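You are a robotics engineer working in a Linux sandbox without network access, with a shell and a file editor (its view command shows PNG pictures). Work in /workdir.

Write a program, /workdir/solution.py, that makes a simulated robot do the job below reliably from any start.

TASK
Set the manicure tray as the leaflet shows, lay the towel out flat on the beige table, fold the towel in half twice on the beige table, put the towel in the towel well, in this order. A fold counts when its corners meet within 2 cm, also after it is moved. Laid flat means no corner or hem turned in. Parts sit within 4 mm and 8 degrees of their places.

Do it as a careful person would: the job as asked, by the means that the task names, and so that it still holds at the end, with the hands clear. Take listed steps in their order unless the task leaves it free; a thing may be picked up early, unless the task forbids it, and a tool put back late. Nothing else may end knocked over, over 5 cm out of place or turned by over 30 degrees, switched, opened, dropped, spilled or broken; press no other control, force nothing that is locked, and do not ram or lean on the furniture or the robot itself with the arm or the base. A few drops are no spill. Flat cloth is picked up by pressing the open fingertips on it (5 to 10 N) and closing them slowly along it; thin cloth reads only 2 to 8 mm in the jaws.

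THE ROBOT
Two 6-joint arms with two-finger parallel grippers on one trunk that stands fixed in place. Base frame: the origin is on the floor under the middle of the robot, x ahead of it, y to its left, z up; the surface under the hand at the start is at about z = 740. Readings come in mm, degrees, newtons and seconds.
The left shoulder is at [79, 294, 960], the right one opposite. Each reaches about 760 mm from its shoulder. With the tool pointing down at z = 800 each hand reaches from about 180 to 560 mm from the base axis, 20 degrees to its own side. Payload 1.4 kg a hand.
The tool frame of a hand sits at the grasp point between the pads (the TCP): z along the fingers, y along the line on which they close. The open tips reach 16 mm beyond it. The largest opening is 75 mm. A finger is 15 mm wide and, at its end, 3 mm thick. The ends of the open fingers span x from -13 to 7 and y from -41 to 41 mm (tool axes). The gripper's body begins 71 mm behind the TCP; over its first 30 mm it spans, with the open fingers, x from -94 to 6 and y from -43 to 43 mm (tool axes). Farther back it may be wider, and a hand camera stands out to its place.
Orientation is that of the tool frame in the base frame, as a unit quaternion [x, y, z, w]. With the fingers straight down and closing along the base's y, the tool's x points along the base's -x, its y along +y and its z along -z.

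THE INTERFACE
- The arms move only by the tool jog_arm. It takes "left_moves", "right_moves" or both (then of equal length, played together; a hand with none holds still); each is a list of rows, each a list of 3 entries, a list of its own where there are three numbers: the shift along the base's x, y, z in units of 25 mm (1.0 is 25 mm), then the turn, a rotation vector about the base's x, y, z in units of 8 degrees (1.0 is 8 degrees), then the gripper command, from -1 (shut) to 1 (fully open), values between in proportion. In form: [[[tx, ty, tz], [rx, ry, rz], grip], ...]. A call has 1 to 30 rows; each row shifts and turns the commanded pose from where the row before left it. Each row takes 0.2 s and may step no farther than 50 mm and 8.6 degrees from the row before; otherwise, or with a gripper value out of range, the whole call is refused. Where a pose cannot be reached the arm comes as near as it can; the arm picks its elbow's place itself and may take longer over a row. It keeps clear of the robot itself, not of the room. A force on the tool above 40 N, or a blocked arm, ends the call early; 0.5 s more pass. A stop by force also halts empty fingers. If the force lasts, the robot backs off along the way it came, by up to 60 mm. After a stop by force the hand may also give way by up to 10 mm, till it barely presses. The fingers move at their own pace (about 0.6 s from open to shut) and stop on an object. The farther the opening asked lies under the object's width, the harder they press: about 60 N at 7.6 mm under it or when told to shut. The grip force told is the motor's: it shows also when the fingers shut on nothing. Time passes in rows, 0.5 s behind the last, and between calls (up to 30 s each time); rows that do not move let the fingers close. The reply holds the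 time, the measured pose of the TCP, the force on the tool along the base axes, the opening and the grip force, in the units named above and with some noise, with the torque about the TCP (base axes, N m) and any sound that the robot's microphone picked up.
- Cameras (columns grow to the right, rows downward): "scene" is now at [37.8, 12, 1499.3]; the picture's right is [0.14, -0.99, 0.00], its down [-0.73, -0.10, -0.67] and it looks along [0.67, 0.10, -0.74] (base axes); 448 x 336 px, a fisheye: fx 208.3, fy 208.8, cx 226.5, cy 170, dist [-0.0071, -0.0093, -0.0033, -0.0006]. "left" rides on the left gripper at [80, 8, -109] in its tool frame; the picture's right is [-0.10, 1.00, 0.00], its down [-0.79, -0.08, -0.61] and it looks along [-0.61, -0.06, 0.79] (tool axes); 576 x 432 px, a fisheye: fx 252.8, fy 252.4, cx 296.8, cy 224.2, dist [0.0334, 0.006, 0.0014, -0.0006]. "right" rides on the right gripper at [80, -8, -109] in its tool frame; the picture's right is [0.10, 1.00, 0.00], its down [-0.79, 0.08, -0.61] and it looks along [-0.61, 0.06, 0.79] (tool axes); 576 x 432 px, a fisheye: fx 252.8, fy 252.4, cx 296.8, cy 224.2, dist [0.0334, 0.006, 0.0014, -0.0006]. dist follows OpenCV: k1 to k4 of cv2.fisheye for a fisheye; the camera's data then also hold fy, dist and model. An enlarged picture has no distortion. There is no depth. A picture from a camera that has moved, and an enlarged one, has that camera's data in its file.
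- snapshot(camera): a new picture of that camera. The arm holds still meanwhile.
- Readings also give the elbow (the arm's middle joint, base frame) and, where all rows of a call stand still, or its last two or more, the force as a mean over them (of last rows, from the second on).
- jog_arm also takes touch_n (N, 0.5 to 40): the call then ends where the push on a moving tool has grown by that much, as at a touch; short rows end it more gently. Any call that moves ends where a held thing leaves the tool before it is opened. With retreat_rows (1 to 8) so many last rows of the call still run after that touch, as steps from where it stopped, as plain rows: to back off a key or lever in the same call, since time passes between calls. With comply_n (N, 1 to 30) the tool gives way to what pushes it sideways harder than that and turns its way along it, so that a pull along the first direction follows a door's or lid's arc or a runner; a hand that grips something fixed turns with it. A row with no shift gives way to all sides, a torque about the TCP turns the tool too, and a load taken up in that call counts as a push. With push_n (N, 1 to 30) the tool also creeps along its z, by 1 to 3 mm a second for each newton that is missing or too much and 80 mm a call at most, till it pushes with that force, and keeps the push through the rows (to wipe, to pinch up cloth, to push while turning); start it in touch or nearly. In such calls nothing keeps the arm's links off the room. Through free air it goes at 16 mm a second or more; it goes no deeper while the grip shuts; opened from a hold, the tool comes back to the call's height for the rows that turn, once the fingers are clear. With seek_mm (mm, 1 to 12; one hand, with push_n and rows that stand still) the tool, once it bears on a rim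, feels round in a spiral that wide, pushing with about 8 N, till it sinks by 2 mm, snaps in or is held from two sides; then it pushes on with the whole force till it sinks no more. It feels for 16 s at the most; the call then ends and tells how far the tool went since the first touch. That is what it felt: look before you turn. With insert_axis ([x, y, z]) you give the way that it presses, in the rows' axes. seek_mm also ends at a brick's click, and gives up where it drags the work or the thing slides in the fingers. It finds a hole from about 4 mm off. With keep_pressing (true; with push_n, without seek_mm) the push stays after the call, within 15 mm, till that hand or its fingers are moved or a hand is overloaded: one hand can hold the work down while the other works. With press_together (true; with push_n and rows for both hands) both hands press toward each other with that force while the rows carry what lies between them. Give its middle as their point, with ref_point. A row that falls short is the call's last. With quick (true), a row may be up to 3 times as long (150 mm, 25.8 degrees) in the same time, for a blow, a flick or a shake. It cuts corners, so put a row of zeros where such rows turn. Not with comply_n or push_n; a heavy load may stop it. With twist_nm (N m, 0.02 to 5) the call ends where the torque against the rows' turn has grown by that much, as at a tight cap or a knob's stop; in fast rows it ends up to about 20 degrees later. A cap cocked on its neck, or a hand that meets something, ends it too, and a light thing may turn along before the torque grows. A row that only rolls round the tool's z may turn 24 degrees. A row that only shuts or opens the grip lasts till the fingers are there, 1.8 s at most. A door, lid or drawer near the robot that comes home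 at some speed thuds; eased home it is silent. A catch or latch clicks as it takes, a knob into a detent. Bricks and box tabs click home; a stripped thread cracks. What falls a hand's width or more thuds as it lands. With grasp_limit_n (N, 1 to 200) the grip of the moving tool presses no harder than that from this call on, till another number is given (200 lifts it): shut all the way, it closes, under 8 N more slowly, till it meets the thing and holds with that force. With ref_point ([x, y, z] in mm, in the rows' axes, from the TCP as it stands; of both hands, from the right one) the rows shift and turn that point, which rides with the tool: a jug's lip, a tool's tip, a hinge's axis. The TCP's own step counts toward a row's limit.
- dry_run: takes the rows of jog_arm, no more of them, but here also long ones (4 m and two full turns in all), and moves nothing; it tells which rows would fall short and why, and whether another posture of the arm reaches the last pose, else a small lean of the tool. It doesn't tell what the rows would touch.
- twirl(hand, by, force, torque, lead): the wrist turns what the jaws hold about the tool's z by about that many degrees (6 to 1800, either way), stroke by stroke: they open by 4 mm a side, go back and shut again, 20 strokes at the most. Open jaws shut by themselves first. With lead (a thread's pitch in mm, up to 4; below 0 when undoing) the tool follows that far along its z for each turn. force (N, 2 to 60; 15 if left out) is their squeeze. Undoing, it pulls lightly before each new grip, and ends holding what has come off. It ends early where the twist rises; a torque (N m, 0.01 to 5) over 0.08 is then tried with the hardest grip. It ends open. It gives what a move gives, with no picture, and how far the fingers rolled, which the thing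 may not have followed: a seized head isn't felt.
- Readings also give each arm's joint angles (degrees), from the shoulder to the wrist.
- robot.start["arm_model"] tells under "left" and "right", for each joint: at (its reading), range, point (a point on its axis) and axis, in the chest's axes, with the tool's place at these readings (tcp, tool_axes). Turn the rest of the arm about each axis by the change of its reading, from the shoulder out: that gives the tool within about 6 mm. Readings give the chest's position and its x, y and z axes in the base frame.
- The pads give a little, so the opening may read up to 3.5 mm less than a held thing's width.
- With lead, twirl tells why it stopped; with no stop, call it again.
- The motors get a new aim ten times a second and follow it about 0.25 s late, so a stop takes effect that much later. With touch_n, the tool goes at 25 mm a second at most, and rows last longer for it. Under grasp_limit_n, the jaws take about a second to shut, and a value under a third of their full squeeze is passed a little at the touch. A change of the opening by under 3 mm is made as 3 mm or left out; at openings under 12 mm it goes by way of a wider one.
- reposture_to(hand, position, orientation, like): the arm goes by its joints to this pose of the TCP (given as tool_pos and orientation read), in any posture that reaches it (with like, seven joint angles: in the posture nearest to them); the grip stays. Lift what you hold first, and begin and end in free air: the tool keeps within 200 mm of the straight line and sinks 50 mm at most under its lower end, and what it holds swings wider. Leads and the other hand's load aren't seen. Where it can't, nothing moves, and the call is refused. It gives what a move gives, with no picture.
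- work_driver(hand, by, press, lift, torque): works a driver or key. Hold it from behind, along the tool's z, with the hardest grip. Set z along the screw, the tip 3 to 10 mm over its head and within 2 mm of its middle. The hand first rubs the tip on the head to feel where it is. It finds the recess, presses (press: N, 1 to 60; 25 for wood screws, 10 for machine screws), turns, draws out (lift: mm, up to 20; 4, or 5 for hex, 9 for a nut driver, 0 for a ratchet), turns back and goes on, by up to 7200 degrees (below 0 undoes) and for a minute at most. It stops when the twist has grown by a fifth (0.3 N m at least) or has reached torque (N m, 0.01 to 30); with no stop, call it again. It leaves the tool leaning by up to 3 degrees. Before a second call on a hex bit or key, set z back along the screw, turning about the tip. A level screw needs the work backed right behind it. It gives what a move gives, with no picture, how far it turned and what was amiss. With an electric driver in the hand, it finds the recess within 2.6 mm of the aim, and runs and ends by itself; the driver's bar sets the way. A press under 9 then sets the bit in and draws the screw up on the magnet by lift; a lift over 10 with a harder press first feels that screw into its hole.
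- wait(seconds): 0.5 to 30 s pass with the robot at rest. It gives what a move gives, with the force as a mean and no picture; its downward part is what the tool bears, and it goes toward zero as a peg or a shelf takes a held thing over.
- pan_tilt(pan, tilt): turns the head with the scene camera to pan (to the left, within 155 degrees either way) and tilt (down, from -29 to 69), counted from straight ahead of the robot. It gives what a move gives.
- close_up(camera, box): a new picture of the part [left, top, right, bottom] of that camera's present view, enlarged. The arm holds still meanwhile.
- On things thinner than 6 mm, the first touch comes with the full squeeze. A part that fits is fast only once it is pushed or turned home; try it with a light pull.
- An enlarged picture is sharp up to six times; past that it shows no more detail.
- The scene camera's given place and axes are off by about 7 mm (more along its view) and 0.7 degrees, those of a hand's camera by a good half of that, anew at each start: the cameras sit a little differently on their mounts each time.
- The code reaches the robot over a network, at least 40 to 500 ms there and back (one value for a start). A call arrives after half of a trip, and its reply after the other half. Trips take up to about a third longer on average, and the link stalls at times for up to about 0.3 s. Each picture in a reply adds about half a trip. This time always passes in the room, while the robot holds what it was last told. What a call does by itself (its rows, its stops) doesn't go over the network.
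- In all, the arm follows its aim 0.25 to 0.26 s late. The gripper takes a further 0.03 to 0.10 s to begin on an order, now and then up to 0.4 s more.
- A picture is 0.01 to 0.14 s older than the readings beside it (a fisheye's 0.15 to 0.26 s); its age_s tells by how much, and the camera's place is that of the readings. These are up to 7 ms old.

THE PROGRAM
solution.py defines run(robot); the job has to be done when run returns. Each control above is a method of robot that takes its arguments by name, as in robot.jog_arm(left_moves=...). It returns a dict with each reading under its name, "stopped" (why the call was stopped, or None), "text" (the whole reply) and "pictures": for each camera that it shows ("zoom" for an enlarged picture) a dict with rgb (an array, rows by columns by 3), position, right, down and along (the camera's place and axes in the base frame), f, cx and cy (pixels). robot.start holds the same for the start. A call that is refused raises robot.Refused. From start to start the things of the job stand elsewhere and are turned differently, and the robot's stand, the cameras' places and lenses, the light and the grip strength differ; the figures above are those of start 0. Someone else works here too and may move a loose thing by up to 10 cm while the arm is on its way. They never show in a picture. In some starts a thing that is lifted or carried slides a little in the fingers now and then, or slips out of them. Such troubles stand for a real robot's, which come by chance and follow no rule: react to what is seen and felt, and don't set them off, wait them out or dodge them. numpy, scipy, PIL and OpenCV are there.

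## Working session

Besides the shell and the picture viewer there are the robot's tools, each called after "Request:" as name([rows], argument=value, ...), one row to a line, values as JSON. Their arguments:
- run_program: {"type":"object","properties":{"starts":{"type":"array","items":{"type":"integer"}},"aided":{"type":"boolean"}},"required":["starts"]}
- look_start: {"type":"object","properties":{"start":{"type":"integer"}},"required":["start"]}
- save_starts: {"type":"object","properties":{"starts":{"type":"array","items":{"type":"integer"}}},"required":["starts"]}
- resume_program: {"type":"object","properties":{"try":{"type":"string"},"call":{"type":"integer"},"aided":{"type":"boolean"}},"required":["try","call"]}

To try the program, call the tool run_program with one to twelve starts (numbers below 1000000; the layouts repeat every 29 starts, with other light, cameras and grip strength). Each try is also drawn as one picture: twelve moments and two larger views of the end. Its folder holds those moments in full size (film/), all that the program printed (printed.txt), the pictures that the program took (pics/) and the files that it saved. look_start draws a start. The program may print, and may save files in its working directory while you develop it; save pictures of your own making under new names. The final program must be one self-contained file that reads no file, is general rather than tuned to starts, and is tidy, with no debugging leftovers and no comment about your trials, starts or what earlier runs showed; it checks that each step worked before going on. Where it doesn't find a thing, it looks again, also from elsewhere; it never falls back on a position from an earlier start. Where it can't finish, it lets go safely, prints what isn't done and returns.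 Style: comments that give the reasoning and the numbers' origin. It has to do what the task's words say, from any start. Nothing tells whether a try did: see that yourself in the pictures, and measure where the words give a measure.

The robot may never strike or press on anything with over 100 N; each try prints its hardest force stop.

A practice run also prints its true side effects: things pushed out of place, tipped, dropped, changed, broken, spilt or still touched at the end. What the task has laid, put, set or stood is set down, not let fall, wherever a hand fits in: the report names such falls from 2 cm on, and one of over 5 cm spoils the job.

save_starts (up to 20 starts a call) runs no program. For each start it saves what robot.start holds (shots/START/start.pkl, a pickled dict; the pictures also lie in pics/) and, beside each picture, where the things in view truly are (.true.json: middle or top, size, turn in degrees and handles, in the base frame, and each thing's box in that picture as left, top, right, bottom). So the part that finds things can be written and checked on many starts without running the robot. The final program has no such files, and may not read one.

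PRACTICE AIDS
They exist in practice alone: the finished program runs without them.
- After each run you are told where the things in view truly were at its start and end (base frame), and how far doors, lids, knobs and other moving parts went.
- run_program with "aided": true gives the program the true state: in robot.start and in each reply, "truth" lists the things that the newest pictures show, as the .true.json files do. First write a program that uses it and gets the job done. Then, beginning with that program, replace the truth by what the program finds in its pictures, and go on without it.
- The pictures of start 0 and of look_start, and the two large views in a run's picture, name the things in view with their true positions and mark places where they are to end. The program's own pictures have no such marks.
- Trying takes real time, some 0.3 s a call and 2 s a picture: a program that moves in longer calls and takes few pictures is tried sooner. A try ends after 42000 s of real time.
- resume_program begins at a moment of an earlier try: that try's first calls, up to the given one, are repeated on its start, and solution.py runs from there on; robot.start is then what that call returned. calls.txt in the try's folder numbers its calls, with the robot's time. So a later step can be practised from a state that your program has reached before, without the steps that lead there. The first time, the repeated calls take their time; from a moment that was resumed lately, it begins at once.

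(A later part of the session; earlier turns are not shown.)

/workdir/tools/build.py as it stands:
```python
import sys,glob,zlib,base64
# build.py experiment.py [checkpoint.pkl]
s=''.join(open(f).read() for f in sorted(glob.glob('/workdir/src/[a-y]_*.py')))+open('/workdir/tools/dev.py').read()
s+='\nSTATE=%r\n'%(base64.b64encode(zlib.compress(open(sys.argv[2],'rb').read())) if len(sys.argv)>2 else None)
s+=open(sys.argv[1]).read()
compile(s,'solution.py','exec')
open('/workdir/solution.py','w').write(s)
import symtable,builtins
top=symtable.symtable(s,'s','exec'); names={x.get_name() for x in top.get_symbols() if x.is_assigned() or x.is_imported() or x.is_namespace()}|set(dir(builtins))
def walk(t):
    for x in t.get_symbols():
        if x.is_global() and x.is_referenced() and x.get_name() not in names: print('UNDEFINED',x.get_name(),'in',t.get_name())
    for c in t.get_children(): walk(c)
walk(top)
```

```bash
cd /workdir && wc -l src/*.py && cat exp26.py && cat b.sh && cat lg.sh
```

```text
   124 src/a_geom.py
    49 src/b_cam.py
    61 src/c_edges.py
   128 src/d_tray.py
   287 src/e_arm.py
   214 src/f_room.py
   249 src/g_rig.py
   218 src/h_part.py
   192 src/i_find.py
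   534 src/j_set.py
   255 src/m_cloth.py
   395 src/n_towel.py
   122 src/o_fold.py
  2828 total
def run(robot):
    robot=Counted(robot); rig=load_cal(robot); tell_stops(rig); S=fake_set(rig,robot)
    try:
        S.make_room(rig.tray.copy()); T=Towel(rig); spy(robot,T,False); F=Folding(T); watch(robot,T)
        print('site',T.site.origin,'%.0f'%direction(T.site.ahead),'fold',F.side,F.site.origin,'%.0f'%direction(F.site.ahead),rig.front,rig.side); capped(T,9)
        F.finish(); print('DONE')
    except (Trouble,SystemError) as e: print('TROUBLE',e)
    except Exception:
        import traceback; print('EXC',traceback.format_exc()[-700:])
#!/bin/bash
cd /workdir; python - > /tmp/cals.py <<'E'
import glob,pickle,numpy as np
L=lambda x: x.tolist() if isinstance(x,np.ndarray) else [L(y) for y in x] if isinstance(x,(list,tuple)) else x
d={f.split('start')[1].split('/')[0]:L(pickle.load(open(f,'rb'))) for f in sorted(glob.glob('runs/*/cal.pkl'))}
print('CALS=%r'%list(d.values()))
E
cat /tmp/cals.py tools/devcloth.py $1 > /tmp/e.py; python tools/build.py /tmp/e.py $2
#!/bin/bash
# lg.sh [grep -v pattern] [starts]: short logs of the latest batch
cd /workdir; n=$(ls runs | tail -1 | cut -c1-3); date; X=${1:-'^ pinch'}; shift; for d in $(if [ $# = 0 ]; then ls -d runs/${n}_*; else for s in $@; do echo runs/${n}_start$s; done; fi); do echo "== $d"; grep -v '^DBG' $d/log.txt | sed -E 's/ \[\[.*\]\] open/ open/; s/ sides \[[^]]*\]//; s/, /,/g; s/ call [0-9]+//' | grep -Ev "$X" | cut -c1-${W:-200}; grep -A30 Traceback $d/printed.txt | tail -4; done
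```

```bash
cd /workdir && cat src/n_towel.py
```

```text
TOWEL_LONG, TOWEL_SHORT = 332.0, 260.0
DEPTH, INSET = 40.0, 15.0                       # a corner is pinned this far behind its hem and from its side
HANG = TOWEL_LONG - DEPTH
# Let go from this height, a pinched loop springs open; on the table it would stay as a wave or roll under.
DROP = 34.0
LEFT_SHOULDER, RIGHT_SHOULDER = np.array([60.0, 300.0]), np.array([60.0, -300.0])


class Outline:
    """The towel's outline on the table, in mm, with its pointed places."""

    def __init__(self, points):
        self.points = points                    # 1 mm apart, anticlockwise
        self.area = abs(cv2.contourArea(points.astype(np.float32)))
        self.middle = points.mean(0)

    def angles(self, span):
        """The inner angle at each point between the points span mm before and after it."""
        back, on = np.roll(self.points, span, 0) - self.points, np.roll(self.points, -span, 0) - self.points
        return np.degrees(np.arctan2(on[:, 0] * back[:, 1] - on[:, 1] * back[:, 0], (on * back).sum(1))) % 360

    def tips(self):
        sharp = self.angles(6) + self.angles(10) + self.angles(18)
        least = sharp == ndimage.minimum_filter1d(sharp, 41, mode="wrap")
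        return [Tip(self, k) for k in np.nonzero(least & (self.angles(10) < 140))[0]]

    def farthest(self, xy):
        return Tip(self, np.linalg.norm(self.points - xy, axis=1).argmax())

    def nearest(self, xy):
        return np.linalg.norm(self.points - xy, axis=1).argmin()

    def edge_hold(self, k):
        """A hold on a straight side, where one layer lies or two."""
        inward = left_of(unit(self.points[(k + 25) % len(self.points)] - self.points[k - 25]))
        return self.points[k] + DEPTH * inward, inward, DEPTH + 14, 1.5, 20

    def stretch(self, first, last):
        """The points from one index on to another."""
        return self.points[np.arange(first, first + (last - first) % len(self.points) + 1) % len(self.points)]

    def rectangle(self):
        """Middle, the axis nearest to the base's x, and the sizes along and across it."""
        middle, sizes, turn = cv2.minAreaRect(self.points.astype(np.float32))
        swap = abs(wrap(turn, 180)) > 45
        return np.array(middle), rz(wrap(turn, 90))[:2, 0], np.array(sizes[::-1] if swap else sizes)

    def sides(self):
        """Like rectangle, but with the left and right sides as they run in the near half: the tube at a crease stands
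        15 mm high, and so seems to jut out."""
        middle, ahead, (length, _) = self.rectangle()
        u, v = ((self.points - middle) @ np.c_[ahead, left_of(ahead)]).T
        left, right = (np.median(v[(np.abs(u + length / 4 - 8) < length / 4 - 8) & (v * side > 40)]) for side in (1, -1))
        return middle + (left + right) / 2 * left_of(ahead), ahead, np.array([length, left - right])


class Tip:
    """A pointed place on an outline. It is crisp if two straight hems meet there squarely."""

    def __init__(self, outline, index):
        self.index, self.xy = index, outline.points[index]
        before, after = outline.stretch(index - 45, index - 8), outline.stretch(index + 8, index + 45)
        self.inward = unit(unit(before[20] - self.xy) + unit(after[-21] - self.xy))
        if self.inward @ left_of(after[0] - before[-1]) < 0:
            self.inward = -self.inward
        self.hems = ways = unit(before[:10].mean(0) - before[-10:].mean(0)), unit(after[-10:].mean(0) - after[:10].mean(0))
        self.angle = math.degrees(math.acos(np.clip(ways[0] @ ways[1], -1, 1)))
        blunt = max(abs((self.xy - side.mean(0)) @ left_of(way)) for side, way in zip((before, after), ways))
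        self.crisp = bool(abs(self.angle - 90) < 17 and blunt < 5)


class Hem:
    """A stretch of an outline that may be a hem, and the ways to hold each of its ends.

    A crisp corner or a straight side is one layer. Any other place may be turned under, so two
    are taken there. A hold is (inset from the end, place, inward, opening, layers, give)."""

    def __init__(self, outline, first, last):
        self.length = np.linalg.norm(last.xy - first.xy)
        along = (last.xy - first.xy) / self.length
        self.inward, self.ends, corners = left_of(along), [], []
        bow = np.abs((outline.stretch(first.index, last.index) - first.xy) @ self.inward).max()
        for tip, way, (own_way, own_inward) in ((first, along, first.hems[::-1]), (last, -along, last.hems)):
            corners.append(tip.crisp and own_way @ way > 0.7)
            if corners[-1]:
                holds = [(mm, tip.xy + DEPTH * own_inward + mm * own_way, own_inward, DEPTH + 14, 1, 30) for mm in (INSET, 30, 48)]
                holds += [(mm, tip.xy + mm * tip.inward, own_inward, 44.0, 0, 90) for mm in (40, 60)]
            elif tip.angle < 140:
                crosswise = left_of(tip.inward) * np.sign(left_of(tip.inward) @ self.inward)
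                holds = [(30, tip.xy + 30 * self.inward + 30 * way, self.inward, 64.0, 2, 30)]
                holds += [(mm, tip.xy + mm * tip.inward, crosswise, 48.0, 0, 90) for mm in (28, 50)]
            else:
                depth, layers = (DEPTH, 1) if bow < 7 else (27, 2)
                holds = [(mm, tip.xy + depth * self.inward + mm * way, self.inward, 56.0, layers, 30) for mm in (0, 25)]
            self.ends.append(holds)
        # The right hand takes the end that is nearer to it.
        self.sense = 1 if np.linalg.norm(first.xy - RIGHT_SHOULDER) > np.linalg.norm(last.xy - RIGHT_SHOULDER) else -1
        self.ends, corners, self.crisp = self.ends[::-self.sense], corners[::-self.sense], sum(corners)
        self.whole = self.crisp == 2 and self.length > TOWEL_SHORT - 28
        # A wavy hem is up to a twelfth longer than it looks. Cloth that is left over hangs beyond the end that is no corner.
        self.cloth = TOWEL_SHORT + 4 if self.whole else min(self.length * (1 + min(bow, 12) / 150), TOWEL_SHORT)
        self.start = (TOWEL_SHORT - self.cloth) * (1 - corners[0] + corners[1]) / 2
        # The free hem comes to lie toward the robot; sides that face elsewhere are more likely folds.
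        self.cost = bow + 0.2 * abs(self.length - TOWEL_SHORT) + 30 * (2 - self.crisp) + 8 * (1 - self.inward[0])
        self.holds = self.across = self.beside = None


def hems_of(outline):
    """The likely hems, the best first: between two tips, or from one tip along a side.

    A side is followed for as long as it is straight. In a heap it is followed for 195 mm:
    that is well short of the hem's other corner, where the next hem lies beneath."""
    tips, count = [tip for tip in outline.tips() if tip.angle < 125], len(outline.points)
    pairs = [(a, b) for a in tips for b in tips
             if 150 < np.linalg.norm(a.xy - b.xy) < TOWEL_SHORT + (22 if a.crisp and b.crisp else -25)]
    for tip in tips:
        for sense in (1, -1):
            onward = (tip.index + sense * np.arange(count // 2)) % count
            side = outline.points[onward] - tip.xy
            far = np.maximum.accumulate(np.linalg.norm(side, axis=1))
            straight = [k for k in range(115, 246, 10) if tip.crisp and k < len(side)
                        and np.abs(side[:k] @ left_of(unit(side[k]))).max() < 6]
            for k in {k - 15 for k in straight[-1:]} | {(far > 195).argmax()} - {0}:
                pairs.append((tip, Tip(outline, onward[k]))[::sense])
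    hems = [Hem(outline, a, b) for a, b in pairs if (b.index - a.index) % count < np.linalg.norm(a.xy - b.xy) + 90]
    return sorted(hems, key=lambda hem: hem.cost)


class Site:
    """A place for the flat towel: its near right corner, and the ways along and across it."""

    def __init__(self, origin, ahead):
        self.origin, self.ahead, self.left = np.array(origin), np.array(ahead), left_of(ahead)

    def at(self, along, across):
        return self.origin + along * self.ahead + across * self.left

    def reach(self, radius):
        """How far along the right hem the right hand gets, within this radius of its shoulder."""
        d = self.at(0, INSET) - RIGHT_SHOULDER
        return math.sqrt(max(radius ** 2 - (d @ self.left) ** 2, 0.0)) - d @ self.ahead


def sites(rig, length):
    """Sites between the tray and the wall with their costs, the best first.

    They are turned so that the right hand reaches along all of one: it gets 740 mm from its
    shoulder in the air, and 650 mm on the table."""
    x, y, turn = combinations(np.arange(230, 365, 10.0), np.arange(0, 340, 8.0), np.arange(-20, 11, 5.0))
    axes, origin = rz(turn), np.c_[x, y, np.full(len(x), CLOTH_Z)]

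    def place(along, across):
        return origin + along * axes[..., 0] + across * axes[..., 1]

    border = np.array([place(u, 0) for u in range(0, length + 1, 30)] + [place(u, v) for u in (0, length) for v in range(0, 261, 52)])
    things = np.min([solid.distance(border) for name, solid in rig.room.solids.items() if name != "wall"], (0, 1))
    front, wall = border[..., 0].min(0) - rig.front, rig.side - border[..., 1].max(0)
    short = [(740 - np.linalg.norm(place(length, INSET)[:, :2] - RIGHT_SHOULDER, axis=1), 1.0), (things - 30, 0.4), (front - 28, 0.5),
             (630 - np.linalg.norm(place(DEPTH, INSET)[:, :2] - RIGHT_SHOULDER, axis=1), 2.0), (wall - 50, np.where(x < rig.front + 215, 1.0, 0.3)),
             (things - 10, 20.0), (front - 12, 5.0), (wall - 10, 5.0), (x - 245, 0.3), (-turn, 0.5 * (length > TOWEL_LONG))]
    cost = 0.3 * np.abs(turn) + 0.05 * x + 0.01 * y - sum(weight * np.minimum(room, 0) for room, weight in short)
    return [(cost[k], Site(origin[k, :2], axes[k, :2, 0])) for k in np.argsort(cost)[:200]]


class Towel:
    def __init__(self, rig):
        self.rig, self.hands = rig, ClothHands(rig)
        self.left, self.right = rig.arms["left"], rig.arms["right"]
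        self.site = sites(rig, 360)[0][1]
        self.patch = None

    @staticmethod
    def purple(rgb, table):
        c = log_colour(rgb) - table
        return np.minimum(c[..., 2] - c[..., 1], 3 * (c[..., 0] - c[..., 1]) + 0.3)

    def look(self, z=CLOTH_Z - 1):
        self.rig.rest_both()
        return self.see(z)

    def rough_plan(self):
        return Plan(self.rig.overview(), (100, -700), (950, 640), CLOTH_Z, 4.0)

    def see(self, z=CLOTH_Z - 1):
        rig, plan = self.rig, self.rough_plan()
        self.patch = self.purple(plan.rgb, rig.table_colour()) > 0.25
        rough = self.outline(plan, rig.table_colour()).points
        low, high = rough.min(0) - 25, rough.max(0) + 25
        view = rig.close_view(np.array([[x, y, CLOTH_Z] for x in (low[0], high[0]) for y in (low[1], high[1])]), 0)
        self.plan = Plan(view, low, high, z, 0.7)
        return self.outline(self.plan, rig.table_colour())

    def still_there(self):
        """Raises if over 15 square cm of purple now show more than 16 mm from where it was seen."""
        now = self.purple(self.rough_plan().rgb, self.rig.table_colour()) > 0.4
        if (ndimage.binary_opening(now, iterations=2) & ~ndimage.binary_dilation(self.patch, iterations=4)).sum() > 95:
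            raise Trouble("the towel has been moved")

    def outline(self, plan, table):
        """The outline of the largest purple patch, drawn half way between its colour and the table's."""
        score = cv2.GaussianBlur(self.purple(plan.rgb, table) * plan.seen, (0, 0), 0.8)
        level = 0.5 * np.median(score[score > 0.3]) if (score > 0.3).any() else 1.0
        rings = cv2.findContours((score > level).astype(np.uint8), cv2.RETR_EXTERNAL, cv2.CHAIN_APPROX_NONE)[0]
        ring = max(rings, key=cv2.contourArea, default=None)
        if ring is None or cv2.contourArea(ring) * plan.mm ** 2 < 2000:
            raise Trouble("the towel is not in view")
        ring = ring[:, 0] if cv2.contourArea(ring, oriented=True) > 0 else ring[::-1, 0]
        ring = ndimage.gaussian_filter1d(plan.to_mm(ring), 1.2, axis=0, mode="wrap")
        along = np.r_[0, np.cumsum(np.linalg.norm(np.diff(np.vstack([ring, ring[:1]]), axis=0), axis=1))]
        return Outline(np.array([np.interp(np.arange(0, along[-1]), along[:-1], c, period=along[-1]) for c in ring.T]).T)

    def is_flat(self, outline):
        sizes = np.sort(outline.rectangle()[2])
        return (sum(tip.crisp for tip in outline.tips()) == 4 and outline.area > 0.92 * sizes.prod()
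                and outline.area > 0.955 * TOWEL_LONG * TOWEL_SHORT)

    def plan_hem(self, hem, site=None):
        """Picks a hold for each hand such that both fit at once; tells whether there is such a pair."""
        site, hands = site or self.site, self.hands
        goals = [(site.at(150, across), hem.sense * site.ahead) for across in (INSET, TOWEL_SHORT - INSET)]
        best = np.inf
        for right_inset, *right in hem.ends[0]:
            # The best pinch at each pitch: the steeper ones leave the left hand more room.
            for pinch in list({way.pitch: way for way in hands.pinches(self.right, *right, goals[0])[::-1]}.values())[::-1]:
                joints = [self.right.inverse(*pose) for pose in (pinch.hover(), pinch.pose(10.0))]
                centres, radii = arm_shapes(self.right, joints, pinch.opening)
                shapes = [(centres[:, k], radii + 3) for k in (0, 1)]
                for left_inset, *left in hem.ends[1]:
                    # Each mm of cloth that hangs beyond a hand counts like one of crowding.
                    cost = pinch.cost + 2 * (right_inset + left_inset) + 60 * hem.whole * ((not right[3]) + (not left[3]))
                    ways = hands.pinches(self.left, *left, goals[1], shapes) if cost + 8 < best else []
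                    if ways and cost + ways[0].cost < best:
                        best, hem.beside = cost + ways[0].cost, shapes
                        hem.holds = {self.right: (*right, goals[0]), self.left: (*left, goals[1])}
                        hem.across = {self.right: hem.start + right_inset, self.left: hem.start + hem.cloth - left_inset}
        return best < np.inf

    def take_hem(self, hem):
        self.hands.take(self.left, *hem.holds[self.left], hem.beside, self.still_there)
        self.hands.take(self.right, *hem.holds[self.right], check=self.still_there)
        self.hands.carry({arm: [self.hands.holding(arm) + 60 * UP] for arm in hem.holds}, 22)

    def tip_hold(self, tip, depths=(28, 45, 65)):
        """How the left hand can take a tip, or None: a crisp one along its middle line, a bunched one from both sides."""
        holds = [(tip.xy + 50 * tip.inward, tip.inward, 60.0, 1, 30)] * tip.crisp
        holds += [(tip.xy + depth * tip.inward, left_of(tip.inward), 48.0, 0, 70) for depth in depths]
        return next((hold for hold in holds if self.hands.pinches(self.left, *hold)), None)

    def carry_hem(self, hem, way, step, level=0, still=2, site=None):
        """Both hands take the held hem through points given as (along the site, height)."""
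        site = site or self.site
        ways = {arm: np.array([at(site.at(along, hem.across[arm]), TABLE_Z + height)
                               for along, height in way]) for arm in (self.right, self.left)}
        # High up, the left hand has to pass the window sill.
        high = (ways[self.left][:, 2] > 900) & (ways[self.left][:, 0] < self.rig.front + 290)
        ways[self.left][high, 1] = np.minimum(ways[self.left][high, 1], self.rig.side - 66)
        self.hands.carry(ways, step, {arm: hem.sense * site.ahead for arm in ways}, level, still)

    def lay_toward(self, hem):
        """Hangs the towel from a short hem and lays it toward the robot, dragging it a little to smooth it."""
        self.take_hem(hem)
        far = min(HANG + 95, self.site.reach(738))
        self.carry_hem(hem, [(far / 2, HANG + 55), (far, HANG + 40)], 24, still=4)
        self.carry_hem(hem, [(far - 5, HANG + 10), (far - 150, HANG - 55), (DEPTH + 55, 70), (DEPTH - 6, DROP)], 16, 1)
        self.hands.settle()
        self.hands.let_go({self.right: -self.site.ahead, self.left: -self.site.ahead})

    def turn_over(self, hem):
        """Hangs the towel from a short hem and lays it away from the robot: the free hem comes to lie near.

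        The way falls slowly at first, so that the free hem trails and is not overrun."""
        self.take_hem(hem)
        self.carry_hem(hem, [(40, HANG + 60), (-20, HANG + 60)], 24, still=4)
        far, end = min(HANG + 20, self.site.reach(730)), min(HANG + 20, self.site.reach(675))
        self.carry_hem(hem, [(-10, HANG + 25), (180, HANG - 50), (far, max(60, HANG + 60 - far)), (end, 16)], 16, 1)
        self.hands.let_go({self.right: self.site.ahead, self.left: self.site.ahead}, 40.0)

    def pull(self, hold, way, turn):
        """The left hand drags the towel along the table by one hold, and turns with it."""
        arm, inward = self.left, rz(turn)[:2, :2] @ hold[1]
        self.hands.take(arm, *hold, check=self.still_there)
        start = self.hands.holding(arm)[:2]
        self.hands.carry({arm: [at(start + 15 * unit(way), TABLE_Z + 22), at(start + way, TABLE_Z + DROP)]}, 14, {arm: inward}, 1)
        self.hands.let_go({arm: -inward * (hold[3] > 0)})

    def crowding(self, points, room, front):
        """By how many mm these points (any number of sets) lack so much room to things, and to the table's front."""
        rig, raised = self.rig, np.concatenate([points, np.full_like(points[..., :1], CLOTH_Z)], -1)
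        things = np.min([solid.distance(raised) for solid in rig.room.solids.values()], 0)
        return np.maximum(np.maximum(room - things, rig.front + front - points[..., 0]), 0).max(-1)

    def out_of_reach(self, ends):
        """Roughly by how many mm two hands fail to get at these pairs of points."""
        ends = np.stack([ends, ends[..., ::-1, :]])
        right, left = ends[..., 0, :], ends[..., 1, :]
        lacks = [np.linalg.norm(right - RIGHT_SHOULDER, axis=-1) - 590, np.linalg.norm(left - LEFT_SHOULDER, axis=-1) - 560,
                 255 - np.linalg.norm(left - LEFT_SHOULDER, axis=-1), 285 - ends[..., 0].min(-1),
                 2 * (np.abs(wrap(direction(left - right) - 65)) - 45)]
        return (np.maximum(lacks, 0).sum(0) + 2.5 * self.crowding(ends, 60, 55)).min(0)

    def plan_shift(self, outline, hem):
        """The pull that brings the hem best within reach of both hands, or None.

        A heap is pulled by the hem itself, so that this stays in the open, and the hem's other end
        trails. A towel that is spread out slides as one sheet from any edge: then the point that
        trails is its centre of percussion."""
        ends = np.array([end[0][1] for end in hem.ends])
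        holds = [(hold[1:], other) for end, other in zip(hem.ends, ends[::-1]) for hold in end[:2]]
        if outline.area > 0.55 * TOWEL_LONG * TOWEL_SHORT:
            gyration = np.mean(np.sum((outline.points - outline.middle) ** 2, 1)) / 2
            holds = [hold for hold, _ in holds] + [outline.edge_hold(k) for k in np.nonzero(outline.angles(45) > 160)[0][::35]]
            holds = [(hold, outline.middle - r * gyration / (r @ r)) for hold in holds for r in [hold[0] - outline.middle]]
        askew, length = combinations(np.arange(-60, 61, 10.0), np.arange(30, 201, 15.0))
        best = self.out_of_reach(ends) + 0.5 * self.crowding(outline.points[::20], 15, 15) - 5, None
        for hold, trailing in holds:
            lever = hold[0] - trailing
            ways = length[:, None] * (rz(askew)[:, :2, :2] @ unit(lever))
            turns = askew - 2 * np.degrees(np.arctan(np.tan(np.radians(askew / 2)) * np.exp(-length / np.linalg.norm(lever))))
            moved = (hold[0] + ways)[:, None] + (np.vstack([ends, hold[0], outline.points[::20]]) - hold[0]) @ rz(-turns)[:, :2, :2]
            cost = (self.out_of_reach(moved[:, :2]) + self.crowding(moved[:, 2:3], 60, 45) + 0.5 * self.crowding(moved[:, 3:], 15, 15)
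                    + np.maximum(np.linalg.norm(moved[:, 2] - LEFT_SHOULDER, axis=1) - 600, 0) + 0.06 * length + 0.1 * np.abs(askew))
            k = cost.argmin()
            ways_in = cost[k] < best[0] and self.hands.pinches(self.left, *hold)
            if ways_in and cost[k] + 0.1 * ways_in[0].cost < best[0]:
                best = cost[k] + 0.1 * ways_in[0].cost, (hold, ways[k], turns[k])
        return best[1]

    def shift(self, *pull):
        self.pull(*pull)

    def smooth(self, outline):
        """Drags a towel that is nearly flat by one short hem: waves and rolled hems behind it run out.

        It goes away from the robot if it lies near, else back to the site."""
        middle, ahead, (length, _) = outline.rectangle()
        short = self.site.at(length / 2 + 20, TOWEL_SHORT / 2) - middle
        way = short if short @ ahead < -45 else ahead * np.clip(2 * (TOWEL_LONG - length) + 60, 70, 130)
        self.pull(outline.edge_hold(outline.nearest(middle + ahead * np.sign(way @ ahead) * length / 2)), way, 0.0)

    def draw_out(self, outline, turn):
        """Hangs the towel from one point and lays it toward the robot: its farthest corner trails.

        Crisp and far tips go first: a fold opens only from its crease, which lies on the far side.
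        Each turn takes another tip, so that the same heap does not come back."""
        arm, site = self.left, self.site
        tips = sorted(outline.tips() + [outline.farthest(outline.middle)], key=lambda tip: -tip.xy[0] - 400 * tip.crisp)
        holds = [hold for hold in map(self.tip_hold, tips[:4]) if hold] + [(outline.middle, site.left, 60.0, 0, 90)]
        self.hands.take(arm, *holds[turn % len(holds)], check=self.still_there)
        start, far, end = self.hands.holding(arm), site.at(min(520, 765 - site.origin[0]), 150), site.at(50, 65)
        self.hands.carry({arm: [start + 60 * UP, at((start[:2] + far) / 2, 1080), at(far, 1160)]}, 28, still=4)
        self.hands.carry({arm: [at(far + (end - far) * 0.33, 1050), at(site.at(75, 70), 775), at(end, 758)]}, 22)
        self.hands.let_go({arm: -site.ahead}, 40.0, 12.0)

    def next_step(self, outline, done, folded):
        """What the towel's outline allows next, and with what; done are the steps so far, None for a failed one."""
        hems = [hem for hem in hems_of(outline) if hem.cost < 120][:6]
        stuck = done[-2:] == [None] * 2 or [step for step in done if step != self.shift][-4:] == [self.turn_over] * 4 or folded
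        length, width = outline.rectangle()[2]
        if (outline.area > 0.8 * TOWEL_LONG * TOWEL_SHORT and length > width and not self.is_flat(outline)
                and (done[-1:] == [self.lay_toward] or done[-2:] == [self.lay_toward, self.smooth])):
            return self.smooth, (outline,)
        # A far better hem that is out of reach is worth dragging the towel for, three times at most.
        pull = None if stuck or done[-3:] == [self.shift] * 3 else False
        for hem in hems * (not stuck):
            if hem.cost > hems[0].cost + 22 and pull is False:
                pull = self.plan_shift(outline, hems[0])
                if pull:
                    return self.shift, pull
            if self.plan_hem(hem):
                ready = hem.whole and hem.sense > 0 and all(hold[3] for hold in hem.holds.values()) and done[-2:] != [self.lay_toward] * 2
                return self.lay_toward if ready else self.turn_over, (hem,)
        pull = hems and pull is False and self.plan_shift(outline, hems[0])
        if pull:
            return self.shift, pull
        return self.draw_out, (outline, done.count(self.draw_out) + done.count(None) // 3)

    def put_down(self, trouble):
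        """After a mishap: lowers what is still held on to the table, and lets go."""
        print("Towel:", trouble)
        for arm in list(self.hands.held):
            if arm.opening < EMPTY:
                self.hands.let_go({arm: np.zeros(2)}, 40.0)
        held = list(self.hands.held)
        if held and max(self.hands.holding(arm)[2] for arm in held) > TABLE_Z + 40:
            if len(held) == 2:
                self.hands.let_go({held.pop(held.index(self.right)): np.zeros(2)}, 40.0)
            arm, end = held[0], self.site.at(60, 90 if held[0] is self.left else 30)
            self.rig.go_rest("right" if arm is self.left else "left")
            height = self.hands.holding(arm)[2] - TABLE_Z
            far = end + self.site.ahead * min(height, 200)
            self.hands.carry({arm: [at(far, TABLE_Z + max(height, 60)), at(end, TABLE_Z + 20)]}, 20)
        if held:
            self.hands.let_go({arm: np.zeros(2) for arm in held}, 40.0)
```

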